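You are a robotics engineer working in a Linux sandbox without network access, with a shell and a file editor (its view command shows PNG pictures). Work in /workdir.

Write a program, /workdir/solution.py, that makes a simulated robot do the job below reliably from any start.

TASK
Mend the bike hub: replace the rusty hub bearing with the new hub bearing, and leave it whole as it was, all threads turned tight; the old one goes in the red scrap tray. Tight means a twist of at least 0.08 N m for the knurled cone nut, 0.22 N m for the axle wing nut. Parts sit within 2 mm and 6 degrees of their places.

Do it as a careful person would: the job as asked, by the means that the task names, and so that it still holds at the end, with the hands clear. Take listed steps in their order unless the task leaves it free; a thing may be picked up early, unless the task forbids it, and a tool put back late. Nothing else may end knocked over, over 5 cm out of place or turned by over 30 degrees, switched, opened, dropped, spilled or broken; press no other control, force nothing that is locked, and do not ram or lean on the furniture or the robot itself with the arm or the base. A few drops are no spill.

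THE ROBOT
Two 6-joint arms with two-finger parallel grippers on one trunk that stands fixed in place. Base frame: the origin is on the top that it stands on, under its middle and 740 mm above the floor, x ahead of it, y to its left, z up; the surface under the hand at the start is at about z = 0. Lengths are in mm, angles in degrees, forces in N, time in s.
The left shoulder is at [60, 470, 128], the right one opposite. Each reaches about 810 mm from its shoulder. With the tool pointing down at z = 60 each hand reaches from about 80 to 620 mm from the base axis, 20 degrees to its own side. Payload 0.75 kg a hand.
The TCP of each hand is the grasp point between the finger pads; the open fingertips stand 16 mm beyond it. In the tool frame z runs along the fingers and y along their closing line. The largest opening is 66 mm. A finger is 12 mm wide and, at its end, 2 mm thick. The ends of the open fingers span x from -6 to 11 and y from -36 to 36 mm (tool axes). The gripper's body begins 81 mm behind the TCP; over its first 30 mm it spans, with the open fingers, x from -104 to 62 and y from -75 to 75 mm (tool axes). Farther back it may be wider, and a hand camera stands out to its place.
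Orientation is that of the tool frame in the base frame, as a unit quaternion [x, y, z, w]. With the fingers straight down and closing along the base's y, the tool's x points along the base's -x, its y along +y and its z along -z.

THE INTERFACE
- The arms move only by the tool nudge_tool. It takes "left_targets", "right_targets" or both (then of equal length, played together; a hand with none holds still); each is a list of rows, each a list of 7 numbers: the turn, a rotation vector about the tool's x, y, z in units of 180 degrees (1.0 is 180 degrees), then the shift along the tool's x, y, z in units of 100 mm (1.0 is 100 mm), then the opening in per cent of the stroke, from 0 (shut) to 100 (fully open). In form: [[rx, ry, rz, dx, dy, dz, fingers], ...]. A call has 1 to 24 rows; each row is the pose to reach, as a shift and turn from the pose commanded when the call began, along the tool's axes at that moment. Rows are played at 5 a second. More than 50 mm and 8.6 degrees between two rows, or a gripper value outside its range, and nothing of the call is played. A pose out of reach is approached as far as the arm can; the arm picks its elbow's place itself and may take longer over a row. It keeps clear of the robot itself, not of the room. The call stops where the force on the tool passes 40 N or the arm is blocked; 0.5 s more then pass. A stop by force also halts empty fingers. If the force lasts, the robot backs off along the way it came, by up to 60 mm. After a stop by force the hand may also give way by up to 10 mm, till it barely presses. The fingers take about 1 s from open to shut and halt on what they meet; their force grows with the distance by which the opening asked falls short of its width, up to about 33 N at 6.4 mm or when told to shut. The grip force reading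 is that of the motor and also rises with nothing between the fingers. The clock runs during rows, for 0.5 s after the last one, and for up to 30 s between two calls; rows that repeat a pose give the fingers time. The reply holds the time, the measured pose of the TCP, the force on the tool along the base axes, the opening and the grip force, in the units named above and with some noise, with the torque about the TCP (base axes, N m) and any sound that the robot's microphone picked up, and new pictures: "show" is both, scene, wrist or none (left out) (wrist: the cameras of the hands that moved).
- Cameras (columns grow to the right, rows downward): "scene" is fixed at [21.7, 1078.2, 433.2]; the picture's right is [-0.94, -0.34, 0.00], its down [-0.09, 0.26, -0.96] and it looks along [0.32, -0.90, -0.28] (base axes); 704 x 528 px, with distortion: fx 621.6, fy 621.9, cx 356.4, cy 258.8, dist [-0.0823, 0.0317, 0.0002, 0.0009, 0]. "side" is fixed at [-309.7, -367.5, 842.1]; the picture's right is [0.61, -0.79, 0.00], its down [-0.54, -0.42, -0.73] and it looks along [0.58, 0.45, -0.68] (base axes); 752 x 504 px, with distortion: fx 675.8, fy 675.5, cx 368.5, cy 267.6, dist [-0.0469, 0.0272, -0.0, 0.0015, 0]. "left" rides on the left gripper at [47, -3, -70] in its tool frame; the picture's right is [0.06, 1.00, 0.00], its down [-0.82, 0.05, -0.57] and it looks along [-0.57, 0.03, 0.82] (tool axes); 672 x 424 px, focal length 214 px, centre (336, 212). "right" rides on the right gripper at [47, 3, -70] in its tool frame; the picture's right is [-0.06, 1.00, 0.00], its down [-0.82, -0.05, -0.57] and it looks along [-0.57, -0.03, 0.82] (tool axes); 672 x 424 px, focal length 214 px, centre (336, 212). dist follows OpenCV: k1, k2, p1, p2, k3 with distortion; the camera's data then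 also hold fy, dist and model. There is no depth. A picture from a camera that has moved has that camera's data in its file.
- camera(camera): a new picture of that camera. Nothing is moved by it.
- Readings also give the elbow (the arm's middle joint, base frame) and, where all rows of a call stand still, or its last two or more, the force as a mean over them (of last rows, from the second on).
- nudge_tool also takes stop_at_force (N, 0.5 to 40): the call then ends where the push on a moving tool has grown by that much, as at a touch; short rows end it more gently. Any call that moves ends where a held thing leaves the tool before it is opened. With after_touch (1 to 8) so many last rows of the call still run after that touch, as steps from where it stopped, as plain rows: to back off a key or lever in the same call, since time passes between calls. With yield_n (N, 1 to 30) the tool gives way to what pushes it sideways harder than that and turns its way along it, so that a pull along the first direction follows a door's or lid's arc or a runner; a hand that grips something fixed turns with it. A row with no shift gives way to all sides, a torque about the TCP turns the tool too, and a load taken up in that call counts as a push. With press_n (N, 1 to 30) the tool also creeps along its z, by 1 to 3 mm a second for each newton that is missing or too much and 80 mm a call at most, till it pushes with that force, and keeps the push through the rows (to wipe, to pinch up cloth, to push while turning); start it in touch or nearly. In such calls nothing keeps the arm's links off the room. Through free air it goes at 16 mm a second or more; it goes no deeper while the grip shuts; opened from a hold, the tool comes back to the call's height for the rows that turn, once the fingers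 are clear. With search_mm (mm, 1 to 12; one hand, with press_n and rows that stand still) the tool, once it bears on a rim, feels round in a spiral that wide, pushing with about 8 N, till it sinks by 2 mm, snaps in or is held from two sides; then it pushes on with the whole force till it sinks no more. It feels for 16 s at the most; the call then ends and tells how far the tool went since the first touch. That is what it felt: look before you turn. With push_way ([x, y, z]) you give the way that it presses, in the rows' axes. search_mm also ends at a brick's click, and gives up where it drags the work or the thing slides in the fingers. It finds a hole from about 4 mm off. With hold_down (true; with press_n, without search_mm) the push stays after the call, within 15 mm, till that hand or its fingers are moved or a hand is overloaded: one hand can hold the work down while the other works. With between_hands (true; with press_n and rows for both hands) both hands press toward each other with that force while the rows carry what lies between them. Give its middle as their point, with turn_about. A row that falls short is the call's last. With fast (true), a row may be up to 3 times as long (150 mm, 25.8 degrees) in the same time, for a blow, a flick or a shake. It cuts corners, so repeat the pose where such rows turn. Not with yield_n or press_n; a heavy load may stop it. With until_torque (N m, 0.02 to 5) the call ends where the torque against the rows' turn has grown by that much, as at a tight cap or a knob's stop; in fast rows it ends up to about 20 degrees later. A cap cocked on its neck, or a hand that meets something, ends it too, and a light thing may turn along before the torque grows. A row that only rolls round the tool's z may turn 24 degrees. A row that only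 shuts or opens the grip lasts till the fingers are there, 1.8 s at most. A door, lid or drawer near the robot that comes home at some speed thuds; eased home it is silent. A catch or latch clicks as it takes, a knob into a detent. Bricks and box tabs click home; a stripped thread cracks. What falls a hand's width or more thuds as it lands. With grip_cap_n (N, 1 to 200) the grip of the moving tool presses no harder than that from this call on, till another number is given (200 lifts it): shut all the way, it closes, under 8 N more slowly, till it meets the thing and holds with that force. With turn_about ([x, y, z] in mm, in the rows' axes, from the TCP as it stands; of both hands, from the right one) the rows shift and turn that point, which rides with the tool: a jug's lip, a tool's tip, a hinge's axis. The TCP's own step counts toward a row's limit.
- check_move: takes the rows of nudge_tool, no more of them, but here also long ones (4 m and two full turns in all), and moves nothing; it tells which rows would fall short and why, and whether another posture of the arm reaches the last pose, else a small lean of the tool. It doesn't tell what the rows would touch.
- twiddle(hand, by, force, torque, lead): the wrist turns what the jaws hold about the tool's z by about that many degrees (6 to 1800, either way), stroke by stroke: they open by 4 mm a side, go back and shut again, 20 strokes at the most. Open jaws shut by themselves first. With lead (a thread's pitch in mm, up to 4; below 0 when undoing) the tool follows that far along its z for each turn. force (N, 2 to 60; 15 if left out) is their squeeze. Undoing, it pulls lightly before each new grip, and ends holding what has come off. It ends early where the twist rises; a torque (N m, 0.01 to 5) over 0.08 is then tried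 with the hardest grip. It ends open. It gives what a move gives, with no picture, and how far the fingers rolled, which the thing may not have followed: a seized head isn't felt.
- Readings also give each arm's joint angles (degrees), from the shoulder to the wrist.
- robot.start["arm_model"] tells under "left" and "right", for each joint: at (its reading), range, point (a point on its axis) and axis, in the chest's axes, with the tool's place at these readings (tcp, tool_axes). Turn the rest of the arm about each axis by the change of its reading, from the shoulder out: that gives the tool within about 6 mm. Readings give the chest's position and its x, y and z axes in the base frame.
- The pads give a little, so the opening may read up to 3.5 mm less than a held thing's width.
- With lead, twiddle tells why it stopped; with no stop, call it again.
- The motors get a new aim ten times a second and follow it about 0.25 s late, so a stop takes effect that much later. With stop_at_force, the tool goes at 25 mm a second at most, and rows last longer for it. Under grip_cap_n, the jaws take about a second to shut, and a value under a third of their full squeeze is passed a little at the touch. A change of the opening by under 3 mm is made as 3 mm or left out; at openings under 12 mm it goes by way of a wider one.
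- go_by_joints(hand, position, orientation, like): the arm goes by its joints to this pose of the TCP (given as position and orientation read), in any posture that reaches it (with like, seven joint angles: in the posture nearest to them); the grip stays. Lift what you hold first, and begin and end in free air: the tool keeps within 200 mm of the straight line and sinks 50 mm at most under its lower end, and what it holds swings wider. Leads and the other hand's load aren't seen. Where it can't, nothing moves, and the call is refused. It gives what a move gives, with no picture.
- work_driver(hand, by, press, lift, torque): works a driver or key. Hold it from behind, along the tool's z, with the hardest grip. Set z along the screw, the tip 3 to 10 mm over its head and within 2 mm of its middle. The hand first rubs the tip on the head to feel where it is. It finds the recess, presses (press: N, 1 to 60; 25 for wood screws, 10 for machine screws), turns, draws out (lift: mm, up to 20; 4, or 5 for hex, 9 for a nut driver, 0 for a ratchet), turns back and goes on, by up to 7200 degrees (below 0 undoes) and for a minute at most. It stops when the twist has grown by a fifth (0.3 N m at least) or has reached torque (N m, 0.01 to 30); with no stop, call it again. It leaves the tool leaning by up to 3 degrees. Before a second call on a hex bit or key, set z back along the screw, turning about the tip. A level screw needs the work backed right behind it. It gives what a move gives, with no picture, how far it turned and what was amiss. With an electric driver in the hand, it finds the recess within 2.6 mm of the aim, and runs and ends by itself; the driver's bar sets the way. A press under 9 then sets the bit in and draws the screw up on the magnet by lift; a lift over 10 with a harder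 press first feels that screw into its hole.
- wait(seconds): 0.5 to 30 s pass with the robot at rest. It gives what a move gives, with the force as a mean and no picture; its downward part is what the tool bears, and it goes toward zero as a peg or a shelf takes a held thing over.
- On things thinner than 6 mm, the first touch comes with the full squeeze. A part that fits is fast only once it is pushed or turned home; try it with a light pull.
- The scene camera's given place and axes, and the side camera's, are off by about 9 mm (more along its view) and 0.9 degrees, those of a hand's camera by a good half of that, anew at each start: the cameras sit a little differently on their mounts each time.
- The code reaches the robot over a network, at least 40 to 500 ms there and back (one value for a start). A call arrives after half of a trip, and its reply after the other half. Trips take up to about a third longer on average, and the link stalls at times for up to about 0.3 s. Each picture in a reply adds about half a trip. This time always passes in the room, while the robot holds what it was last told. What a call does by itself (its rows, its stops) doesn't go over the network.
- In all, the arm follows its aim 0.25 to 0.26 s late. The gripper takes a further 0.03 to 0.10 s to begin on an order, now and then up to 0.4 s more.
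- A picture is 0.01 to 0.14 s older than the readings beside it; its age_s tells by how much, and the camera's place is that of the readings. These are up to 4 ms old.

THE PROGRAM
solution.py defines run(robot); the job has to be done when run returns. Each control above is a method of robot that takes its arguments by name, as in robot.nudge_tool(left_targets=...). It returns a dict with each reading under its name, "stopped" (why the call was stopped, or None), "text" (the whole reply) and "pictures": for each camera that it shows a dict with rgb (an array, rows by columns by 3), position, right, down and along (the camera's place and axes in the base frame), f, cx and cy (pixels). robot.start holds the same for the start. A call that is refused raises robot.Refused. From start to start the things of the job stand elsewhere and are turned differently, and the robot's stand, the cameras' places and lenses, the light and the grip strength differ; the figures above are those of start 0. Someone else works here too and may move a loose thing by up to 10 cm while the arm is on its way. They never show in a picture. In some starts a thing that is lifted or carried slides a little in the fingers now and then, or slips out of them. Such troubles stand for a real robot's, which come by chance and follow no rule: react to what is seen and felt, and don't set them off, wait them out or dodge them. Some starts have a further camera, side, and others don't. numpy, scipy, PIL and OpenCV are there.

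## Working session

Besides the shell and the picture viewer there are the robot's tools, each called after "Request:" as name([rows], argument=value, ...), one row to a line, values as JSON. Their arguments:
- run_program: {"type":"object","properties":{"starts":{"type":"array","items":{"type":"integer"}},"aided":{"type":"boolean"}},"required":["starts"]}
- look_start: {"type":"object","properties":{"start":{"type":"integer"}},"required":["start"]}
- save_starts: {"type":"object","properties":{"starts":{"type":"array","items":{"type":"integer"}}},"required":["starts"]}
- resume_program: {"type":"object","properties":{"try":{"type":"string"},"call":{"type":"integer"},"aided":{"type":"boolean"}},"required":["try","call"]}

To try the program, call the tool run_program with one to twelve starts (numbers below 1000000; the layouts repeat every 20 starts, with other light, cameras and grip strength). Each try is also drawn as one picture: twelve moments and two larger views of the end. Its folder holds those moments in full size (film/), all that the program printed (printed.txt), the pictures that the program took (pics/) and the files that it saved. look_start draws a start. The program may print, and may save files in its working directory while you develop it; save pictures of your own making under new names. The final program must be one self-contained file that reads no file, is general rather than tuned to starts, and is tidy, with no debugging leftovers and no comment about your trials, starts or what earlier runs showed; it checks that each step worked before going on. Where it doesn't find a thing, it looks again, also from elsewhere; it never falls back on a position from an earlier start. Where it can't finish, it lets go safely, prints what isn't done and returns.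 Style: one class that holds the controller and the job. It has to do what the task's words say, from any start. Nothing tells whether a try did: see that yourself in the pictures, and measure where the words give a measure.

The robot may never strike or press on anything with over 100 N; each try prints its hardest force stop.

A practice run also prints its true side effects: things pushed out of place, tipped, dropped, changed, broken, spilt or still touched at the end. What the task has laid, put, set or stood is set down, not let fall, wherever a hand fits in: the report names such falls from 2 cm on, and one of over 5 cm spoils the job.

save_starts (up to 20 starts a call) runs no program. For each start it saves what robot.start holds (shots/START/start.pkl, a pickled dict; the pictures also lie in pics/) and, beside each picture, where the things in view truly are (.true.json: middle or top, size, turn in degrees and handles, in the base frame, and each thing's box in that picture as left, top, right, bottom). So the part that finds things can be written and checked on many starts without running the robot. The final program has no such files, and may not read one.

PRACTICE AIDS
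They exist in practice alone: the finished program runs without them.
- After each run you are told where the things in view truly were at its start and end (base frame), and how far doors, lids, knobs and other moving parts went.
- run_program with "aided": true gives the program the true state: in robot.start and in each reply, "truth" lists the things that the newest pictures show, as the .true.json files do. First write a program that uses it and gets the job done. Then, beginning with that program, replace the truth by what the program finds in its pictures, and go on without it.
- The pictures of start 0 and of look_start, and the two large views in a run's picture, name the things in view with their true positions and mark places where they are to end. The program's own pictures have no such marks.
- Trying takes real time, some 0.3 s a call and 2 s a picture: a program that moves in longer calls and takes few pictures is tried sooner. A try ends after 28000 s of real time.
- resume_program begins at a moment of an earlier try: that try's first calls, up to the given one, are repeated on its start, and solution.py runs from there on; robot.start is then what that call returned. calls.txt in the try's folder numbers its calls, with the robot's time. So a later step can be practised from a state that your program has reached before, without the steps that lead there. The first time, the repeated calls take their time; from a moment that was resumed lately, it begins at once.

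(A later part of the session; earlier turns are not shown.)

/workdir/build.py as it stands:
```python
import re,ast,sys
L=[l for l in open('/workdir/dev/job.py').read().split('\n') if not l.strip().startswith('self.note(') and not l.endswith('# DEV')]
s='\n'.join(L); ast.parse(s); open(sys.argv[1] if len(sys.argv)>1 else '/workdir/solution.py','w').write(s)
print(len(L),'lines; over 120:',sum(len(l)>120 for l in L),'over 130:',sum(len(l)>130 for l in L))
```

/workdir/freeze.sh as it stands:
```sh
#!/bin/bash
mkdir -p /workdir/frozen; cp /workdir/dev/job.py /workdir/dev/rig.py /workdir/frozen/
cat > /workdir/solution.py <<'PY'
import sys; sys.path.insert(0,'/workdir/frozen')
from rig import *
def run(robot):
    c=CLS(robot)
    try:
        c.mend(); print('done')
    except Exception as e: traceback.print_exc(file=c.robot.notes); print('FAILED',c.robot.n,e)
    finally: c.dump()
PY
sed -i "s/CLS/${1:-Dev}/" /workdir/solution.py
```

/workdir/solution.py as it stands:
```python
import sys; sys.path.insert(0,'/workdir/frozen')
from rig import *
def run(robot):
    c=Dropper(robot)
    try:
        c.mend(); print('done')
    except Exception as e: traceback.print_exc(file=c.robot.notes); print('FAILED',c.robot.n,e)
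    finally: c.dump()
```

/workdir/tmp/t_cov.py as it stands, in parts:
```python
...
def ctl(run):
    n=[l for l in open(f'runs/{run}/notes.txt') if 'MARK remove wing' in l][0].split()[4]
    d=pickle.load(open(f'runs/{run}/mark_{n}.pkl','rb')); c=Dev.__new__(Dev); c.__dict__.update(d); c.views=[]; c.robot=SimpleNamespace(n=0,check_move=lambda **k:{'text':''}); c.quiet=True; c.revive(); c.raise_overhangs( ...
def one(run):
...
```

```bash
cd /workdir; sed -n 1600,1943p dev/job.py; cat dev/rig.py
```

```text
        self.aimed = self.joints.copy()
        for _ in range(40):
            if self.held_height > goal - 3:
                return
            climb = min(climb, goal - self.held_height)
            path = [self.aimed]
            for step in range(1, 17):
                turn = SWING * (0, 0.5, 1, 0.5, 0, -0.5, -1, -0.5)[step % 8]
                path += self.line(foot @ upright(z=height + climb * step / 16, turn=turn) @ inverse(foot) @ start, path[-1])[-1:]
            self.follow(path[1:], free=False)
            self.check_grip()
            pull, risen = -self.reply["left_wrist_force"][2], self.tool[2, 3] - start[2, 3]
            self.note("twist", risen, height + climb, climb, self.reply["left_wrist_force"])
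            height = min(height + climb, risen + 14)
            climb = np.clip(climb * (1.5 if pull < 11 else 0.7 if pull > 16 else 1), 4, 24)
        raise RuntimeError(f"the {PARTS[self.held].label} is stuck")

    def draw_off(self):
        """Draws the held part up the axle and off."""
        if self.held in BEARINGS:
            self.twist_up(JOURNAL_TOP + 6)
        self.aimed = self.joints.copy()
        self.go(pose((*self.axle, AXLE_TIP + 25) - self.tool[:3, :3] @ self.grasp[:3, 3], self.tool[:3, :3]), 8, free=False)
        self.note("lifted", self.held_height, self.reply["left_wrist_force"], self.gap)
        self.see_hub(self.check_load())

    def over_axle(self, height, turn):
        """The tool's pose that holds the part on the axle's line; a nut is held with the tool upright."""
        target = self.holding_poses((*self.axle, height), [turn])[0]
        if PARTS[self.held].pitch:
            level = hand_turn(self.outward(self.axle) + ROLL_END - 2)
            return pose((*self.axle, height) - level @ self.grasp[:3, 3], level)
        return target

    @property
    def off_axle(self):
        return (self.tool @ self.grasp)[:2, 3] - self.axle

    @property
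    def clear_of_axle(self):
        return np.linalg.norm(self.off_axle) > 10 or self.held_height > AXLE_TIP + 5

    def fit_to_mount(self):
        """Whether the grip lets the held part go on the axle."""
        this = PARTS[self.held]
        depth = this.tip - (apply(inverse(self.grasp), [(-2, 0, 16), (8, 0, 16)]))[:, 2].min()
        centred = np.hypot(*self.grasp[:2, 3]) < 2.5 and self.slant < 5
        return depth > -4.5 and (centred if this.pitch else self.slant < (50 if self.held == "new" else 25))

    def aim(self, height, turn):
        """Brings the held part to a height on the axle's line, checked by sight."""
        self.go(self.over_axle(height + 2, turn), 8)
        self.settle(self.over_axle(height + 2, turn), 1.5, 2.5, 2)
        view = self.check_load()
        if not (view.sure and self.fit_to_mount()):
            raise RuntimeError(f"the {PARTS[self.held].label} has shifted in the fingers")
        self.see_hub(view)
        self.settle(self.over_axle(height, turn), 0.7, 2, 4)
        self.note("aimed", self.off_axle, self.held_height, tilt_of(self.tool @ self.grasp))

    def feel_down(self, shoulder, height, turn, patience=7):
        """Lowers the held part past a shoulder to a height in short steps, steering it back to the axle's line.

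        If it is blocked though centred, it feels round in a spiral, as long as its patience lasts.
        """
        blocked, tries = False, self.failures
        for _ in range(12 + 2 * patience):
            before = self.held_height
            aside = polar(0.9 * np.sqrt(tries), 137.5 * tries, 0)
            steer = aside + (aside - [*self.off_axle, 0]) * (1.0 if blocked else 0.2)
            self.aimed = self.joints.copy()
            self.go(pose(steer) @ self.over_axle(before - 3.5, turn + 4 * np.sin(2 * tries)), 4, free=False)
            self.note("feel", self.off_axle, self.held_height, self.reply["left_wrist_force"], self.gap, tries)
            self.check_grip()
            if self.held_height < height:
                return True
            touching = self.held_height < shoulder + 1.5 or self.reply["left_wrist_force"][2] > 7
            if not touching:
                self.learn_lag()
            was_blocked, blocked = blocked, touching and before - self.held_height < 0.8
            tries += blocked and was_blocked and np.linalg.norm(self.off_axle - aside[:2]) < 0.8
            if tries > self.failures + patience:
                break
        return False

    def lower(self, height, turn, pace=4.0):
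        """Lowers the held part along the axle toward a height."""
        self.go(self.over_axle(height, turn), pace, free=False)
        self.note("lower", height, self.off_axle, self.held_height, self.reply["left_wrist_force"], self.gap)
        if self.held == "shell":
            self.stack["new"] = np.clip(self.held_height - 2, PARTS["new"].seat, self.stack["new"])
        self.check_grip()

    def enter(self, turn):
        """Brings the held part onto the axle, past each shoulder that could catch it."""
        this = PARTS[self.held]
        self.travel(self.over_axle(AXLE_TIP + 24, turn))
        self.see_hub(self.check_load())
        for shoulder in this.shoulders:
            self.aim(shoulder + 3, turn)
            if shoulder - 4 < this.entry:
                self.feel_down(shoulder, this.entry - 1, turn, 0)
            elif not self.feel_down(shoulder, shoulder - 4, turn):
                raise RuntimeError(f"the {this.label} does not go on")

    def choose_turn(self):
        name = self.held
        turns = self.turns["shell"] + np.arange(0, 360, 120) if name in ("shell", "sprocket") else np.arange(0, 360, 15)
        target, _ = self.roomiest(self.holding_poses((*self.axle, max(PARTS[name].seat, 100)), turns),
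                                  PARTS[name].opening, self.room_map(["hub"]))
        if target is None:
            raise RuntimeError("the axle is out of reach")
        return turn_of(target @ self.grasp)

    def slide_on(self):
        """Slides the held part down the axle; the shell drives the bearing home before it."""
        name, this, turn = self.held, PARTS[self.held], self.choose_turn()
        rest = this.rest
        self.enter(turn)
        if name == "shell":
            self.lower(rest + 4, turn, 5)
            aim = rest - 6
            while aim > rest - 42:
                before = self.held_height
                self.lower(aim, turn)
                push = self.reply["left_wrist_force"][2]
                if (self.held_height < rest + 2 and before - self.held_height < 1 and push > 20) or push > 33:
                    break
                aim -= np.clip((35 - push) / 4, 1.5, 4)
        else:
            self.lower(rest - 4, turn, 5)
        height = self.held_height
        if height > rest + 3.5:
            raise RuntimeError(f"the {this.label} does not go all the way down")
        self.stack[name], self.turns[name] = rest, turn
        if name == "shell":
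            self.stack["new"] = PARTS["new"].seat
        self.let_go(this.opening)

    def start_thread(self):
        """Sets the held nut on its thread and turns it till it is fast."""
        name, this = self.held, PARTS[self.held]
        self.enter(0)
        if self.held_height > this.entry + 2.5:
            raise RuntimeError(f"the {this.label} does not go on")
        angle = self.joints[5] + ROLL_END
        self.roll(-angle, -this.pitch * angle / 360, until_torque=0.25)
        self.note("started", (self.tool @ self.grasp)[:3, 3] - [*self.axle, 0], self.joints[5], self.reply["left_moment"][2], self.reply["left_wrist_force"], self.reply["stopped"])
        if self.pulls_free(name):
            raise RuntimeError(f"the thread of the {this.label} did not take")
        self.stack[name], self.turns[name] = this.entry - this.pitch * angle / 360, turn_of(self.tool @ self.grasp)
        self.regrip(name, this.stroke)

    def twist(self):
        """The twist on the nut, less the wrist's own friction."""
        return self.reply["left_moment"][2] - self.idle_twist

    def wrench(self, name):
        """Turns on in small steps; tells whether the nut resists with the twist asked for."""
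        twists = []
        while self.joints[5] > -ROLL_END - 6 and len(twists) < 36:
            self.roll(-2.5)
            twists.append(self.twist())
            self.note("wrench", self.joints[5], self.order[5] - self.joints[5], twists[-1], self.tool[:3, 3] - [*self.axle, 0], self.gap)
            if len(twists) > 1 and min(twists[-2:]) > PARTS[name].twist:
                return True
            if len(twists) > 7 and max(twists[-6:]) < 0.06:
                return False
        return len(twists) == 36 and np.median(twists[-20:]) > 0.65 * PARTS[name].twist

    def screw_down(self, name):
        """Runs the gripped nut down its thread, slowly over the last turn, and tightens it."""
        this, idle = PARTS[name], []
        for _ in range(int(14 * 360 / this.stroke)):
            start = self.joints[5]
            angle = min(this.stroke, start + ROLL_END)
            near = self.stack[name] - this.pitch * angle / 360 < this.seat + 0.5 * this.pitch
            ran = self.roll(-angle, -this.pitch * angle / 360, 4 if near else 22.5, until_torque=0.1 if near else 0.25)
            self.stack[name] = max(self.stack[name] + this.pitch * (self.joints[5] - start) / 360, this.seat)
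            self.note("screw", self.stack[name], self.tool[:3, 3] - [*self.axle, 0], self.joints[5], self.reply["left_moment"][2], self.reply["left_wrist_force"], self.gap, ran)
            if ran and not near:
                idle.append(self.reply["left_moment"][2])
                self.idle_twist = np.clip(np.median(idle), 0.03, 0.15)
            centred = np.linalg.norm(self.tool[:2, 3] - self.axle) < 4
            if centred and (not ran or self.twist() > 0.12) and self.wrench(name):
                self.tight.add(name)
                self.let_go(this.opening)
                return
            back = (ROLL_END + 3 - self.joints[5]) // this.grips[1] * this.grips[1]
            self.regrip(name, min(back, this.stroke))
        raise RuntimeError(f"the {this.label} does not get tight")

    def check_seat(self, name):
        """Backs off and makes sure that the part sits where it should."""
        rest = PARTS[name].rest
        self.rise(35)
        view = self.look()
        self.see_hub(view)
        height = self.see_on_axle(view, name, rest - 2, rest + 14)
        self.note("seat", name, height)
        if height is None or height > rest + 3:
            raise RuntimeError(f"the {PARTS[name].label} is not in its place")
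        self.stack[name] = rest

    # ------------------------------------------------------------ the job

    def look_at_hub(self, side, tilt, back, height):
        heading = self.outward(self.axle) + side
        self.travel(pose(polar(-back, heading, height) + [*self.axle, 0], hand_turn(heading, tilt)), 66)
        return self.look()

    def survey(self):
        """Finds the hub, calibrates the arm round it and maps the table."""
        self.see_fingers(self.last_view(), 15)
        self.clear_right_hand()
        views, seen = [self.find_hub()], 0
        for side, tilt, back, height in ((100, 0, 0, 300), (70, 25, 55, 205), (0, 25, 55, 200), (-70, 25, 55, 200), (-110, 0, 0, 300)):
            views.append(self.look_at_hub(side, tilt, back, height))
            self.see_fingers(views[-1])
            seen += self.see_hub(views[-1], 14)
        if seen < 3:
            raise RuntimeError("the hub could not be measured")
        self.spot_tray(views)
        self.map_heights(views)
        self.first_views, self.fixed_rooms = views, None
        if not any(self.see_standing(views, "new", place, 0.7) for _, place in self.spot_part(views, "new")):
            self.find_part("new", self.axle)
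        self.clear_map(self.loose["new"][:2, 3], 26)
        self.raise_overhangs()
        self.fixed_rooms = self.room_map(["hub", "new"])

    def remove(self, name):
        if name == "old":
            self.find_tray()
        if name in self.stack:
            self.take_off(name)
        elif not self.held:
            self.pick_up(name)
        if name == "old":
            self.scrap()
        else:
            self.park()

    def install(self, name):
        this = PARTS[name]
        if name in self.stack and self.stack[name] > max(this.entry, this.rest) + 3:
            self.take_off(name)
        if name not in self.stack:
            sure = self.check_load().sure if self.held else self.pick_up(name)
            if not (sure and self.fit_to_mount()):
                self.park()
                if not (self.pick_up(name) and self.fit_to_mount()):
                    raise RuntimeError(f"the {this.label} is not held as it should be")
            if this.pitch:
                self.start_thread()
            else:
                self.slide_on()
        elif this.pitch and name not in self.tight:
            self.take_hold(name, -1)
        if this.pitch and name not in self.tight:
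            self.screw_down(name)
        self.check_seat(name)

    def locate(self, name, near):
        """Finds a lost part, on the axle or anywhere else."""
        self.stack.pop(name, None)
        self.loose.pop(name, None)
        for side in (0, 70) if np.linalg.norm(near - self.axle) < 60 else ():
            view = self.look_at_hub(side, 25, 55, 215)
            self.see_hub(view, 4)
            height = self.see_on_axle(view, name, PARTS[name].seat, AXLE_TIP)
            if height is not None:
                self.stack[name] = max(height, PARTS[name].seat)
                return
        self.find_part(name, near)
        frame = self.loose[name]
        if lean_of(frame) < 0.1 and np.linalg.norm(frame[:2, 3] - self.axle) < 4:
            self.stack[name], self.turns[name] = max(frame[2, 3], PARTS[name].seat), turn_of(self.loose.pop(name))

    def recover(self, name):
        """After a failed step: gets the hand clear and finds out where the part is."""
        if self.held and self.gripped:
            if self.clear_of_axle:
                return self.rise(30)
            on_journal = name in BEARINGS and self.held_height < JOURNAL_TOP - 4
            if not on_journal and (not PARTS[name].pitch or self.pulls_free(name)):
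                return self.draw_off()
        if self.held or self.gap < self.opening - 4 or not self.opening:
            self.last_place = self.tool[:2, 3]
        elif name in self.loose or name in self.stack:
            self.last_place = self.loose[name][:2, 3] if name in self.loose else self.axle
        if name in self.loose:
            self.doubted.append(self.loose[name][:2, 3])
        self.let_go(max(PARTS[name].opening, self.gap) if self.gap > 3 else 20)
        self.rise(40)
        self.locate(name, self.last_place)

    def check_scrap(self, name):
        """Makes sure that the rusty bearing is still in the tray, and puts it there again if not."""
        self.find_tray()
        view = self.look_down_on(self.tray[:2, 3], height=150) if name in self.loose and self.in_tray(name) else None
        if not (view and self.see_loose(view, name, 12, 0.45)):
            self.find_part(name, self.tray[:2, 3])
        if not self.in_tray(name):
            self.remove(name)

    def attempt(self, step, name):
        """Does a step; after a failure it sorts things out and tries again."""
        self.doubted = []
        for self.failures in range(8):
            try:
                if self.failures and name:
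                    self.recover(name)
                return step(name) if name else step()
            except (RuntimeError, self.robot.Refused) as trouble:
                self.note("TROUBLE", name, trouble)
                if self.failures == 7:
                    raise

    def back_off(self):
        """Leaves the hand empty and clear of the work, as far as that can be done."""
        carrying = self.held and self.gripped and self.clear_of_axle
        for step in [self.park] * bool(carrying) + [lambda: self.let_go(max(self.gap, 50)), lambda: self.rise(70)]:
            try:
                step()
            except (RuntimeError, self.robot.Refused) as trouble:
                print(f"While backing off: {trouble}.")

    def mend(self):
        while self.steps:
            step, name = self.steps[0]
            try:
                self.attempt(getattr(self, step), name)
            except (RuntimeError, self.robot.Refused) as trouble:
                undone = [f"{step.replace('_', ' ')} {PARTS[name].label if name else 'the table'}" for step, name in self.steps]
                print(f"Gave up, as {trouble}. Not done: {', '.join(undone)}.")
                return self.back_off()
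            self.steps.pop(0)
        self.back_off()
        print("The hub is mended, both nuts are tight and the rusty bearing is in the tray.")


def run(robot):
    HubMender(robot).mend()
import os, pickle, time, cv2, numpy as np, traceback, sys
np.set_printoptions(precision=2, suppress=True, linewidth=220)
import job
from job import *
class Spy:
    def __init__(s, robot, n=0): s._r=robot; s.n=n; s.start=robot.start; s.Refused=robot.Refused; s.log=[]; s.f=open('trace.txt','w'); s.notes=open('notes.txt','w') if hasattr(robot,'nudge_tool') else sys.stdout; s.t0=time.time()
    def __getattr__(s,k):
        fn=getattr(s._r,k)
        def call(**kw):
            r=fn(**kw); s.n+=1
            s.log.append((s.n,k,kw,{a:b for a,b in r.items() if a!='pictures'}))
            if 'left_position' in r:
                extra=[l for l in r['text'].split('\n') if not l.startswith(('t:','left_','right_','chest','left joints','right joints','stops so'))]
                s.f.write(f"{s.n} {k} t={r['t']} w={time.time()-s.t0:.0f} {({a:(len(b) if 'targets' in a else b) for a,b in kw.items()})} p={r['left_position']} F={r['left_wrist_force']} M={r['left_moment']} gap={r['left_finger_gap']},{r['left_gripper_force']} q={r['left_joint angles']} {extra}\n"); s.f.flush()
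            else: s.f.write(f"{s.n} {k} {r}\n")
            return r
        return call
def overlay(rgb,drawn,scale=3,box=(196,0,476,300)):
    x0,y0,x1,y1=box
    im=cv2.resize(np.ascontiguousarray(rgb[y0:y1,x0:x1,::-1]),None,fx=scale,fy=scale,interpolation=cv2.INTER_CUBIC)
    for px,m in drawn:
        for p,g in zip(px,m): cv2.circle(im,tuple(np.clip(np.round(((p-[x0,y0]+.5)*scale-.5)*4),-1e5,1e5).astype(int).tolist()),4,(0,255,255) if g else (255,0,255),-1,cv2.LINE_AA,2)
    return im
def fmt(a):
    if isinstance(a,(float,np.floating)): return '%.2f'%a
    if isinstance(a,tuple) and a and isinstance(a[0],float): return str(np.array(a))
    return str(a)
class Dev(HubMender):
    quiet=False
    def __init__(s,robot):
        s.views=[]
        if robot.start['t']>0:
            d=pickle.load(open(open('/workdir/resume.txt').read().strip(),'rb')); n=d.pop('_n'); d.setdefault('aimed',d.pop('aim',None)); s.__dict__.update(d); s.robot=Spy(robot,n); s.resumed=True; s.revive(); s.first_views=first_views(views_of(open('/workdir/resume.txt').read().split('/')[-2])); print('resumed at',n,robot.start['t'],s.reply['t'])
        else:
            s.resumed=False; HubMender.__init__(s,Spy(robot))
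    def revive(s):
        s.__dict__.setdefault('width',0); s.__dict__.setdefault('doubted',[]); s.__dict__.setdefault('last_place',None)
        if s.__dict__.get('fixed_rooms','old')=='old' and s.heights is not None: s.raise_overhangs()
        s.fixed_rooms=s.room_map(['hub']+list(s.loose)) if s.heights is not None else None; s.__dict__.setdefault('failures',0)
    def note(s,*a):
        if not s.quiet: print(f"[{getattr(s.robot,'n','')}]",*[fmt(x) for x in a],flush=True,file=s.robot.notes if isinstance(s.robot,Spy) else sys.stdout)
    def last_view(s):
        v=HubMender.last_view(s); v.drawn=[]
        s.views.append(dict(n=getattr(s.robot,'n',0),snap=s.snapshot(),drawn=v.drawn,picture={k:s.reply['pictures']['left'][k] for k in ('rgb','f','cx','cy')})); return v
    def snapshot(s):
        d={k:v for k,v in s.__dict__.items() if k not in ('robot','views','resumed','first_views')}; d['reply']={k:v for k,v in s.reply.items() if k not in('pictures',)}; d['_n']=getattr(s.robot,'n',0)
        d['fixed_rooms']=None if d.get('fixed_rooms') is None else 'yes'
        if d.get('heights') is not None: d['heights']=d['heights'].astype(np.int16)
        return pickle.dumps(d)
    def mark(s,name):
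        open(f'mark_{s.robot.n}.pkl','wb').write(s.snapshot()); s.note('MARK',name,s.robot.n,'t',s.reply['t'],'wall %.0f'%(time.time()-s.robot.t0),'cpu %.0f'%time.process_time())
    def remove(s,name): s.mark('remove '+name); return HubMender.remove(s,name)
    def install(s,name): s.mark('install '+name); return HubMender.install(s,name)
    def dump(s):
        if s.resumed: s.views=[v for v in views_of(open('/workdir/resume.txt').read().split('/')[-2]) if pickle.loads(v['snap'])['heights'] is None]+s.views
        for v in s.views: v['picture']=dict(v['picture'],rgb=cv2.imencode('.png',v['picture']['rgb'])[1])
        pickle.dump(s.views,open('views.pkl','wb')); pickle.dump(s.robot.log,open('log.pkl','wb'))
def views_of(run):
    import glob
    V=pickle.load(open(sorted(glob.glob(f'/workdir/runs/{run}*'),key=len)[0]+'/views.pkl','rb'))
    for v in V: v['picture']['rgb']=cv2.imdecode(v['picture']['rgb'],1)
    return V
def first_views(V):
    out=[]
    for v in [v for v in V if pickle.loads(v['snap'])['heights'] is None and v['n']>0][-6:]:
        c=Dev.__new__(Dev); c.__dict__.update(pickle.loads(v['snap'])); c.reply['pictures']={'left':v['picture']}; w=HubMender.last_view(c); w.drawn=[]; out.append(w)
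    return out
def restore(v,c=None):
    """controller and view as at the time of a picture; with c given, only its readings are replaced"""
    d=pickle.loads(v['snap'])
    if c is None:
        c=Dev.__new__(Dev); c.__dict__.update(d); c.views=[]; c.robot=SimpleNamespace(n=v['n'],check_move=lambda **k:{'text':''}); c.revive()
    else: c.reply=d['reply']; c.joints=d['joints']; c.robot.n=v['n']
    c.reply['pictures']={'left':v['picture']}
    return c
class Dropper(Dev):
    """practice only: lets each part fall once per step, to exercise the recovery"""
    phases=('remove','install'); names=None; seed=0
    def note(s,*a):
        Dev.note(s,*a)
        if a[0] in('identified','set down','grip') or a[0]=='TROUBLE':
            key={'old':'rusty','new':'new hub'}.get(a[1],a[1] or 'zzz'); T=[t for t in getattr(s,'truth',[]) if key in t['name']]
            if T: Dev.note(s,'   truth',T[0]['centre'],'tilt',T[0].get('tilt'),'yaw',T[0].get('yaw'))
    def last_view(s):
        if 'truth' in s.reply:
            new={t['name']:t for t in getattr(s,'truth',[])}; new.update({t['name']:t for t in s.reply['truth']}); s.truth=list(new.values())
        return Dev.last_view(s)
    def travel(s,target,opening=None):
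        done=s.__dict__.setdefault('dropped',set())
        if s.held and s.steps[0] not in done and s.steps[0][0] in s.phases and (s.names is None or s.held in s.names):
            done.add(s.steps[0]); rng=np.random.default_rng([s.seed,s.robot.n,int(abs(s.axle[0])*10)])
            if s.steps[0][0]=='remove' and rng.random()<0.6:
                off=polar(rng.uniform(1.5,9),rng.uniform(0,360),-rng.uniform(0,15)); s.go(pose(off)@s.tool); how=off
            else:
                path=s.route(target); k=int(rng.uniform(0.1,0.7)*len(path))+1; s.aimed=s.joints.copy(); s.follow(path[:k]); how='on the way'
            Dev.note(s,'DROP',s.held,how,(s.tool@s.grasp)[:3,3])
            s.fingers(min(s.gap+9,66)); s.fingers(0); raise RuntimeError('dropped for practice')
        return Dev.travel(s,target,opening)
KEY={'old':'rusty','new':'new hub'}
class Collector(Dropper):
    """practice only: drops each part and records views of where it lands"""
    def true_of(s,name): return [t for t in s.truth if KEY.get(name,name) in t['name']]
    def travel(s,*a,**k): return Dev.travel(s,*a,**k)
    def mend(s):
        s.steps=[]; s.attempt(s.survey,None); off=np.r_[s.axle-s.true_of('sprocket')[0]['centre'][:2],0]; R=[]
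        rng=np.random.default_rng([int(abs(s.axle[0])*1000)])
        for name in OVER_BEARING[::-1]+['old','new']:
            s.attempt(lambda n: s.held or (s.take_off(n) if n in s.stack else s.pick_up(n)),name); s.failures=0
            if name!='new' and rng.random()<(0.15 if name in('wing','spacer') else 0.5):
                s.go(pose(polar(rng.uniform(1.5,9),rng.uniform(0,360),-rng.uniform(0,15)))@s.tool)
            else:
                path=s.route(raised(s.choose_spot(),40)); k=int(rng.uniform(0.1,0.6)*len(path))+1; s.aimed=s.joints.copy(); s.follow(path[:k])
                s.go(s.tool@nudge([0,0,0,*rng.uniform(-8,8,2),0]))
            s.truth=[t for t in s.truth if t not in s.true_of(name)]
            near=s.tool[:2,3]; s.fingers(min(s.gap+9,66)); s.held=None; s.rise(30); far=[]
            for place,side in [(near,a) for a in (-110,0,110)]+[(p,0) for p in SURVEY_PLACES]:
                if len(far)>=3 and s.true_of(name): break
                if s.look_down_on(place,side): far.append(s.robot.n)
            if not s.true_of(name): s.note('LOST',name); continue
            t=s.true_of(name)[0]; place=np.array(t['centre'])+off; k=len(s.views)
            s.look_closely(name,place+rng.normal(0,2,3)); close=[v['n'] for v in s.views[k:]]
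            R.append(dict(name=name,far=far,close=close,truth=t,place=place)); pickle.dump(R,open('drops.pkl','wb')); s.note('DROP',name,t['centre'],t.get('tilt'),far,close)
            d=np.linalg.norm(place[:2]-s.axle)
            if d<3 and t.get('tilt',0)<5 or (place[2]>70 and d<60): break
            s.loose[name]=s.identify([s._v[n] for n in close],name,place)[1] if close else upright(*place[:2])
    def last_view(s):
        v=Dropper.last_view(s); s.__dict__.setdefault('_v',{})[getattr(s.robot,'n',0)]=v
        for n in sorted(s._v)[:-6]: del s._v[n]
        return v
    def snapshot(s):
        v=s.__dict__.pop('_v',{}); out=Dev.snapshot(s); s._v=v; return out
```

```bash
cd /workdir; sed -i "s/c.raise_overhangs(); c.revive(); return c/c.raise_overhangs(); c.fixed_rooms=c.room_map(['hub','new']); return c/" tmp/t_cov.py; time OMP_NUM_THREADS=1 OPENBLAS_NUM_THREADS=1 python3 tmp/t_cov.py 40; python3 build.py
```

```text
Counter({'usual': 101, 'turning': 85, 'rough': 50, 'NONE': 4}) time 0.45827669103940327 4.284353971481323
start104 spacer 0 [289, 170] 91 377 NONE 0.0
start106 spacer 90 [280, 55] 59 469 NONE 0.0
start102 spacer 90 [42, 49] 66 421 NONE 0.0
start111 wing 0 [215, 238] 101 279 NONE 0.0
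start102 new 90 [57, 53] 51 417 rough -1.0
start111 old 90 [196, 143] 33 354 rough -2.8
start104 spacer 90 [295, 209] 112 351 rough -2.5
start111 spacer 90 [172, 105] 47 382 rough -2.9
start104 wing 0 [279, 161] 78 378 rough -1.1
start106 wing 120 [213, 103] 50 397 rough -3.0
start111 wing 0 [14, -92] 285 563 rough -2.3
start102 cone 111 [82, 5] 53 465 turning -1.7
1919 lines; over 120: 53 over 130: 15
real	1m33.791s
user	2m47.440s
sys	0m6.334s
```

Request:
run_program(starts=[113,114])

```text
start 113: the program ran to its end; ended at 1036 s after 592 calls; force stops 1, the hardest at 40 N; side effects: none; picture: runs/045_start113/film.png
truly, at the start (base frame, mm): new hub bearing middle [195.0, 68.0, 5.0], turned 75.0 degrees; flanged hub shell middle [210.0, 150.0, 93.0], turned -90.0 degrees; three-lug sprocket middle [210.0, 150.0, 123.0], turned -90.0 degrees; axle spacer middle [210.0, 150.0, 150.0], turned -90.0 degrees; knurled cone nut middle [210.0, 150.0, 137.0], turned -90.0 degrees; axle wing nut middle [210.0, 150.0, 166.0], turned -90.0 degrees; scrap top [257.0, -42.0, 4.0], turned -172.0 degrees; bike hub leaflet middle [432.0, 463.0, 133.0], turned -89.0 degrees; chain oil bottle middle [630.0, -390.0, 80.0], turned -106.0 degrees
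truly, at the end (base frame, mm): new hub bearing middle [210.0, 150.0, 60.0], turned -167.0 degrees; flanged hub shell middle [210.0, 149.0, 93.0], turned 29.0 degrees; three-lug sprocket middle [210.0, 149.0, 123.0], turned -91.0 degrees; axle spacer middle [210.0, 150.0, 150.0], turned -106.0 degrees; knurled cone nut middle [210.0, 150.0, 137.0], turned -56.0 degrees; axle wing nut middle [210.0, 150.0, 166.0], turned 57.0 degrees; rusty hub bearing middle [232.0, -42.0, 9.0], turned -135.0 degrees; scrap top [256.0, -42.0, 4.0], turned -172.0 degrees; red scrap tray middle [256.0, -42.0, 13.0], turned -172.0 degrees; chain oil bottle middle [630.0, -390.0, 80.0], turned -106.0 degrees
The hub is mended, both nuts are tight and the rusty bearing is in the tray.

start 114: the program ran to its end; ended at 969 s after 565 calls; force stops 1, the hardest at 44 N; side effects: none; picture: runs/045_start114/film.png
truly, at the start (base frame, mm): new hub bearing middle [213.0, 173.0, 5.0], turned 135.0 degrees; flanged hub shell middle [260.0, 100.0, 93.0], turned -90.0 degrees; three-lug sprocket middle [260.0, 100.0, 123.0], turned -90.0 degrees; axle spacer middle [260.0, 100.0, 150.0], turned -90.0 degrees; knurled cone nut middle [260.0, 100.0, 137.0], turned -90.0 degrees; axle wing nut middle [260.0, 100.0, 166.0], turned -90.0 degrees; scrap top [268.0, -42.0, 4.0], turned -39.0 degrees; bike hub leaflet middle [428.0, 453.0, 133.0], turned -90.0 degrees
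truly, at the end (base frame, mm): new hub bearing middle [260.0, 100.0, 60.0], turned -78.0 degrees; flanged hub shell middle [260.0, 99.0, 93.0], turned 31.0 degrees; three-lug sprocket middle [260.0, 99.0, 123.0], turned -88.0 degrees; axle spacer middle [260.0, 100.0, 150.0], turned -90.0 degrees; knurled cone nut middle [260.0, 100.0, 137.0], turned -22.0 degrees; axle wing nut middle [260.0, 100.0, 166.0], turned 54.0 degrees; rusty hub bearing middle [271.0, -45.0, 9.0], turned -137.0 degrees; scrap top [273.0, -48.0, 4.0], turned -39.0 degrees; red scrap tray middle [273.0, -48.0, 13.0], turned -39.0 degrees
The hub is mended, both nuts are tight and the rusty bearing is in the tray.
```

View /workdir/runs/045_start114/film.png

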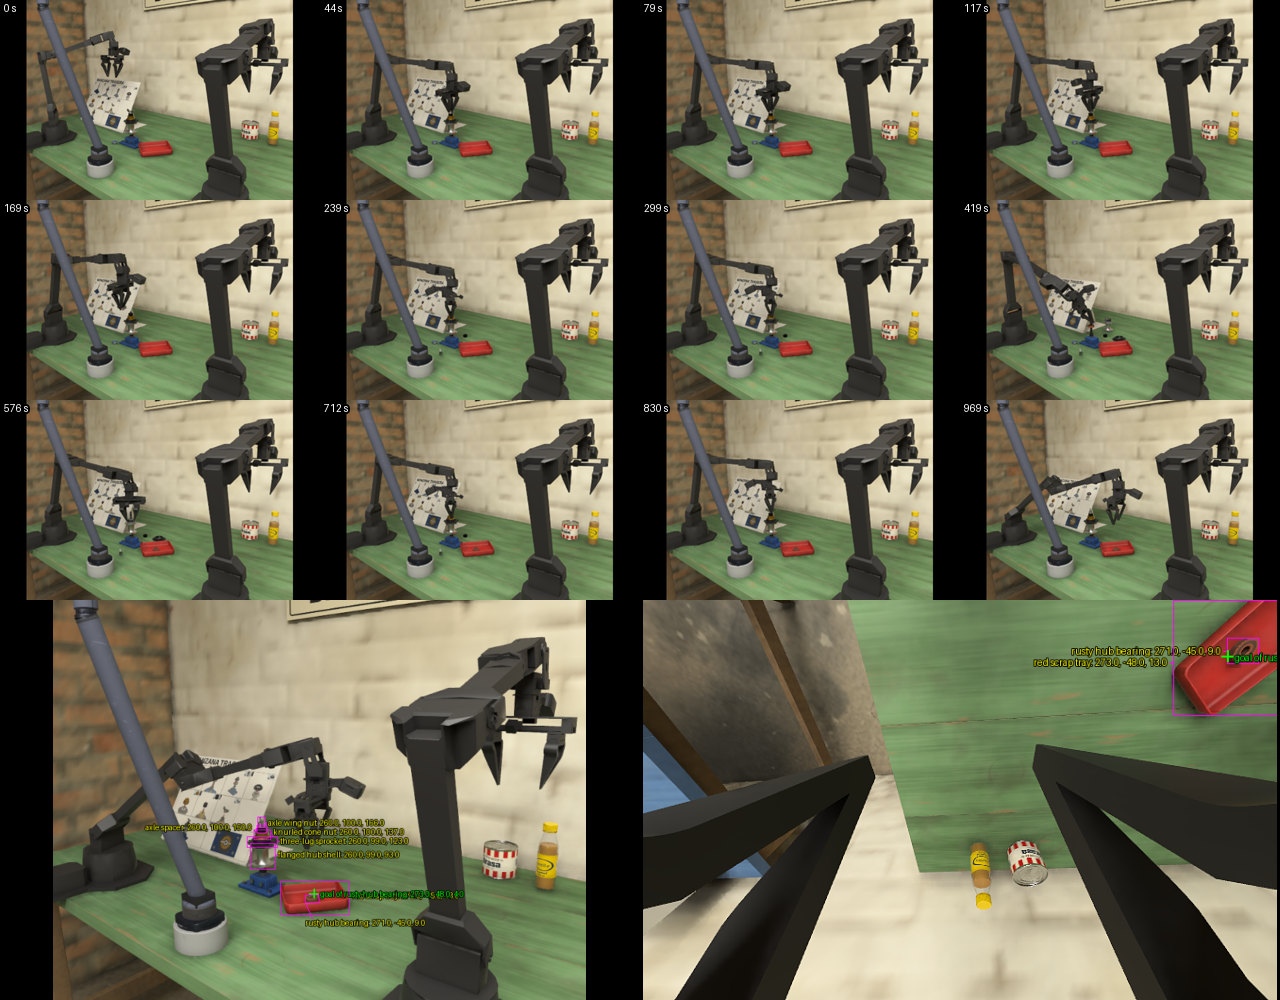

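```bash
cd /workdir; cp solution.py tmp/solution_045.py; ls runs/045_start114; grep -n -i "stop" runs/045_start114/calls.txt | head; grep -n -i "stop" runs/045_start113/calls.txt | head -5; cat rs.sh nt.sh sm.sh
```

```text
calls.txt
film
film.png
pics
printed.txt
solution.py
#!/bin/bash
# usage: rs.sh 028_start0 216
echo /workdir/runs/$1/mark_$2.pkl > /workdir/resume.txt; ls -la $(cat /workdir/resume.txt)
#!/bin/bash
# nt.sh run [pattern]
grep -E "${2:-TROUBLE|DROP|identified|truth|grip|set down|MARK}" runs/$1/notes.txt | sed 's/; the commanded.*//; s/  */ /g; s/\.[0-9][0-9]*\([] ]\)/\1/g' | cut -c1-130
#!/bin/bash
# sm.sh 043 : troubles and final twists
for d in runs/$1*; do r=$(basename $d); echo "== $r $(awk '/wrench/{l=$0} /seat (cone|wing)/{split(l,a," "); printf "%s:%s ",$3,a[5]}' $d/notes.txt)"; ./nt.sh $r 'TROUBLE|identified|DROP|Traceback|Error' | head -${2:-14}; done
```

```bash
cd /workdir; head -5 runs/045_start114/calls.txt; cat runs/045_start114/printed.txt; ./freeze.sh Dev
```

```text
1 3.0 s nudge_tool
2 3.9 s nudge_tool
3 8.4 s nudge_tool
4 9.2 s nudge_tool
5 11.9 s nudge_tool
The hub is mended, both nuts are tight and the rusty bearing is in the tray.
```

Request:
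run_program(starts=[114,115,116,117,118,119])

```text
start 114: the program ran to its end; ended at 1049 s after 615 calls; force stops 0; side effects: none; picture: runs/046_start114/film.png
truly, at the start (base frame, mm): new hub bearing middle [213.0, 173.0, 5.0], turned 135.0 degrees; flanged hub shell middle [260.0, 100.0, 93.0], turned -90.0 degrees; three-lug sprocket middle [260.0, 100.0, 123.0], turned -90.0 degrees; axle spacer middle [260.0, 100.0, 150.0], turned -90.0 degrees; knurled cone nut middle [260.0, 100.0, 137.0], turned -90.0 degrees; axle wing nut middle [260.0, 100.0, 166.0], turned -90.0 degrees; scrap top [268.0, -42.0, 4.0], turned -39.0 degrees; bike hub leaflet middle [428.0, 453.0, 133.0], turned -90.0 degrees
truly, at the end (base frame, mm): new hub bearing middle [260.0, 100.0, 60.0], turned 177.0 degrees; flanged hub shell middle [260.0, 100.0, 93.0], turned -83.0 degrees; three-lug sprocket middle [261.0, 99.0, 123.0], turned -82.0 degrees; axle spacer middle [260.0, 100.0, 150.0], turned -90.0 degrees; knurled cone nut middle [260.0, 100.0, 137.0], turned -23.0 degrees; axle wing nut middle [260.0, 100.0, 166.0], turned 46.0 degrees; rusty hub bearing middle [267.0, -39.0, 9.0], turned -179.0 degrees; scrap top [267.0, -42.0, 4.0], turned -39.0 degrees; red scrap tray middle [267.0, -42.0, 13.0], turned -39.0 degrees
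The hub is mended, both nuts are tight and the rusty bearing is in the tray.
done

start 115: the program ran to its end; ended at 990 s after 628 calls; force stops 0; side effects: none; picture: runs/046_start115/film.png
truly, at the start (base frame, mm): new hub bearing middle [140.0, 144.0, 5.0], turned 88.0 degrees; flanged hub shell middle [210.0, 50.0, 93.0], turned -90.0 degrees; three-lug sprocket middle [210.0, 50.0, 123.0], turned -90.0 degrees; axle spacer middle [210.0, 50.0, 150.0], turned -90.0 degrees; knurled cone nut middle [210.0, 50.0, 137.0], turned -90.0 degrees; axle wing nut middle [210.0, 50.0, 166.0], turned -90.0 degrees; scrap top [156.0, -177.0, 4.0], turned -72.0 degrees; bike hub leaflet middle [483.0, 245.0, 133.0], turned -86.0 degrees; chain oil bottle middle [630.0, -490.0, 80.0], turned -106.0 degrees
truly, at the end (base frame, mm): new hub bearing middle [210.0, 50.0, 60.0], turned 104.0 degrees; flanged hub shell middle [210.0, 50.0, 93.0], turned -87.0 degrees; three-lug sprocket middle [210.0, 49.0, 123.0], turned -84.0 degrees; axle spacer middle [210.0, 50.0, 150.0], turned -105.0 degrees; knurled cone nut middle [210.0, 50.0, 137.0], turned -32.0 degrees; axle wing nut middle [210.0, 50.0, 166.0], turned 33.0 degrees; rusty hub bearing middle [164.0, -193.0, 9.0], turned -46.0 degrees; scrap top [157.0, -177.0, 4.0], turned -72.0 degrees; red scrap tray middle [157.0, -177.0, 13.0], turned -72.0 degrees; chain oil bottle middle [630.0, -490.0, 80.0], turned -106.0 degrees
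The hub is mended, both nuts are tight and the rusty bearing is in the tray.
done

start 116: the program ran to its end; ended at 1003 s after 642 calls; force stops 0; side effects: none; picture: runs/046_start116/film.png
truly, at the start (base frame, mm): new hub bearing middle [306.0, 201.0, 5.0], turned 14.0 degrees; flanged hub shell middle [160.0, 200.0, 93.0], turned -90.0 degrees; three-lug sprocket middle [160.0, 200.0, 123.0], turned -90.0 degrees; axle spacer middle [160.0, 200.0, 150.0], turned -90.0 degrees; knurled cone nut middle [160.0, 200.0, 137.0], turned -90.0 degrees; axle wing nut middle [160.0, 200.0, 166.0], turned -90.0 degrees; scrap top [155.0, -90.0, 4.0], turned -90.0 degrees; bike hub leaflet middle [461.0, 470.0, 133.0], turned -110.0 degrees; chain oil bottle middle [580.0, -340.0, 80.0], turned -106.0 degrees
truly, at the end (base frame, mm): new hub bearing middle [160.0, 200.0, 60.0], turned 13.0 degrees; flanged hub shell middle [160.0, 200.0, 93.0], turned -82.0 degrees; three-lug sprocket middle [160.0, 200.0, 123.0], turned 39.0 degrees; axle spacer middle [160.0, 200.0, 150.0], turned -91.0 degrees; knurled cone nut middle [160.0, 200.0, 137.0], turned -3.0 degrees; axle wing nut middle [160.0, 200.0, 166.0], turned 43.0 degrees; rusty hub bearing middle [160.0, -85.0, 9.0], turned 136.0 degrees; scrap top [153.0, -85.0, 4.0], turned -90.0 degrees; red scrap tray middle [153.0, -85.0, 13.0], turned -90.0 degrees; chain oil bottle middle [580.0, -340.0, 80.0], turned -106.0 degrees
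The hub is mended, both nuts are tight and the rusty bearing is in the tray.
done

start 117: the program ran to its end; ended at 992 s after 573 calls; force stops 0; side effects: none; picture: runs/046_start117/film.png
truly, at the start (base frame, mm): new hub bearing middle [128.0, 24.0, 5.0], turned -130.0 degrees; flanged hub shell middle [210.0, 200.0, 93.0], turned -90.0 degrees; three-lug sprocket middle [210.0, 200.0, 123.0], turned -90.0 degrees; axle spacer middle [210.0, 200.0, 150.0], turned -90.0 degrees; knurled cone nut middle [210.0, 200.0, 137.0], turned -90.0 degrees; axle wing nut middle [210.0, 200.0, 166.0], turned -90.0 degrees; scrap top [205.0, -90.0, 4.0], turned -90.0 degrees; bike hub leaflet middle [472.0, 461.0, 133.0], turned -108.0 degrees; chain oil bottle middle [630.0, -340.0, 80.0], turned -106.0 degrees
truly, at the end (base frame, mm): new hub bearing middle [210.0, 200.0, 60.0], turned -149.0 degrees; flanged hub shell middle [210.0, 200.0, 93.0], turned -91.0 degrees; three-lug sprocket middle [211.0, 199.0, 123.0], turned -91.0 degrees; axle spacer middle [210.0, 200.0, 150.0], turned -91.0 degrees; knurled cone nut middle [210.0, 200.0, 137.0], turned -19.0 degrees; axle wing nut middle [210.0, 200.0, 166.0], turned 40.0 degrees; rusty hub bearing middle [203.0, -92.0, 9.0], turned -61.0 degrees; scrap top [205.0, -97.0, 4.0], turned -90.0 degrees; red scrap tray middle [205.0, -97.0, 13.0], turned -90.0 degrees; chain oil bottle middle [630.0, -340.0, 80.0], turned -106.0 degrees
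The hub is mended, both nuts are tight and the rusty bearing is in the tray.
done

start 118: the program ran to its end; ended at 877 s after 523 calls; force stops 0; side effects: none; picture: runs/046_start118/film.png
truly, at the start (base frame, mm): new hub bearing middle [334.0, -13.0, 5.0], turned -130.0 degrees; flanged hub shell middle [260.0, 100.0, 93.0], turned -90.0 degrees; three-lug sprocket middle [260.0, 100.0, 123.0], turned -90.0 degrees; axle spacer middle [260.0, 100.0, 150.0], turned -90.0 degrees; knurled cone nut middle [260.0, 100.0, 137.0], turned -90.0 degrees; axle wing nut middle [260.0, 100.0, 166.0], turned -90.0 degrees; scrap top [255.0, -190.0, 4.0], turned -90.0 degrees; red scrap tray middle [255.0, -190.0, 13.0], turned -90.0 degrees; bike hub leaflet middle [596.0, 278.0, 133.0], turned -93.0 degrees
truly, at the end (base frame, mm): new hub bearing middle [260.0, 100.0, 60.0], turned -129.0 degrees; flanged hub shell middle [260.0, 100.0, 93.0], turned 40.0 degrees; three-lug sprocket middle [261.0, 99.0, 123.0], turned -80.0 degrees; axle spacer middle [260.0, 100.0, 150.0], turned -105.0 degrees; knurled cone nut middle [260.0, 100.0, 137.0], turned -7.0 degrees; axle wing nut middle [260.0, 100.0, 166.0], turned 58.0 degrees; rusty hub bearing middle [253.0, -185.0, 9.0], turned -149.0 degrees; scrap top [254.0, -190.0, 4.0], turned -90.0 degrees; red scrap tray middle [254.0, -190.0, 13.0], turned -90.0 degrees
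The hub is mended, both nuts are tight and the rusty bearing is in the tray.
done

start 119: the program ran to its end; ended at 928 s after 559 calls; force stops 0; side effects: none; picture: runs/046_start119/film.png
truly, at the start (base frame, mm): new hub bearing middle [335.0, 86.0, 5.0], turned 15.0 degrees; flanged hub shell middle [260.0, 100.0, 93.0], turned -90.0 degrees; three-lug sprocket middle [260.0, 100.0, 123.0], turned -90.0 degrees; axle spacer middle [260.0, 100.0, 150.0], turned -90.0 degrees; knurled cone nut middle [260.0, 100.0, 137.0], turned -90.0 degrees; axle wing nut middle [260.0, 100.0, 166.0], turned -90.0 degrees; scrap top [277.0, -106.0, 4.0], turned -4.0 degrees; bike hub leaflet middle [471.0, 358.0, 133.0], turned -81.0 degrees; red scrap tray middle [277.0, -106.0, 13.0], turned -4.0 degrees
truly, at the end (base frame, mm): new hub bearing middle [260.0, 100.0, 60.0], turned 0.0 degrees; flanged hub shell middle [261.0, 100.0, 93.0], turned -90.0 degrees; three-lug sprocket middle [261.0, 101.0, 123.0], turned -86.0 degrees; axle spacer middle [260.0, 100.0, 150.0], turned -75.0 degrees; knurled cone nut middle [260.0, 100.0, 137.0], turned -25.0 degrees; axle wing nut middle [260.0, 100.0, 166.0], turned 53.0 degrees; rusty hub bearing middle [278.0, -104.0, 9.0], turned -164.0 degrees; scrap top [277.0, -106.0, 4.0], turned -4.0 degrees; red scrap tray middle [277.0, -106.0, 13.0], turned -4.0 degrees
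The hub is mended, both nuts are tight and the rusty bearing is in the tray.
done
```

```bash
cd /workdir; ./sm.sh 046; for r in 114 116 118; do echo == $r; grep -E "match (shell|sprocket)|grip (shell|sprocket)|MARK (remove|install) (shell|sprocket|cone)" runs/046_start$r/notes.txt | sed 's/  */ /g' | awk '{if($2=="match"){n=split($0,a,"]"); split(a[3],b," "); print $1,$2,$3,b[1],$(NF-1)} else print $1,$2,$3,$4,$5}' | tr '\n' ';'; echo; done
```

```text
== 046_start114 cone:0.48 wing:0.43 
[274] TROUBLE new the new bearing is not where it was
[291] identified new [297 204 4] 0 0 0.74
== 046_start115 cone:0.44 wing:0.46 
== 046_start116 cone:0.37 wing:0.43 
[281] TROUBLE new the new bearing is not where it was
[297] identified new [324 166 5] 0 0 0.72
[393] TROUBLE sprocket the sprocket does not go on
== 046_start117 cone:0.48 wing:0.49 
[33] identified new [140 24 5] 0 0 0.75
== 046_start118 cone:0.35 wing:0.42 
== 046_start119 cone:0.50 wing:0.49 
== 114
[129] MARK remove cone 129;[185] MARK remove sprocket 185;[186] grip sprocket -60.00 0.00;[189] match sprocket 0.08 0.87;[205] match sprocket 30.09 0.92;[205] MARK remove shell 205;[205] grip shell -90.00 0.00;[207] match shell 5.36 0.74;[223] match shell 29.31 0.82;[315] MARK install shell 315;[315] grip shell usual -60.69;[317] match shell 26.30 0.80;[320] match shell 27.31 0.78;[346] match shell 8.11 0.77;[346] MARK install sprocket 346;[346] grip sprocket usual -29.91;[348] match sprocket 30.10 0.93;[350] match sprocket 30.13 0.93;[368] match sprocket 8.01 0.90;[368] MARK install cone 368;
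== 116
[112] MARK remove cone 112;[178] MARK remove sprocket 178;[178] grip sprocket -75.00 0.00;[180] match sprocket -1.43 0.87;[196] match sprocket -59.28 0.86;[196] MARK remove shell 196;[197] grip shell -90.00 0.00;[200] match shell 4.79 0.72;[217] match shell 30.01 0.80;[319] MARK install shell 319;[320] grip shell usual -59.99;[323] match shell 31.54 0.83;[326] match shell 30.44 0.74;[346] match shell 7.81 0.74;[346] MARK install sprocket 346;[347] grip sprocket usual -119.28;[350] match sprocket -59.17 0.86;[352] match sprocket -59.28 0.83;[395] MARK install sprocket 395;[427] match sprocket 127.91 0.87;[427] MARK install cone 427;
== 118
[113] MARK remove cone 113;[160] MARK remove sprocket 160;[160] grip sprocket -60.00 0.00;[163] match sprocket 0.39 0.89;[180] match sprocket -29.95 0.85;[180] MARK remove shell 180;[181] grip shell -90.00 0.00;[184] match shell 11.11 0.82;[199] match shell 19.53 0.86;[272] MARK install shell 272;[272] grip shell usual -130.47;[274] match shell 19.24 0.88;[276] match shell 19.72 0.84;[298] match shell 130.36 0.84;[298] MARK install sprocket 298;[299] grip sprocket usual -74.95;[302] match sprocket -29.94 0.85;[304] match sprocket -30.10 0.88;[321] match sprocket 10.43 0.92;[321] MARK install cone 321;
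```

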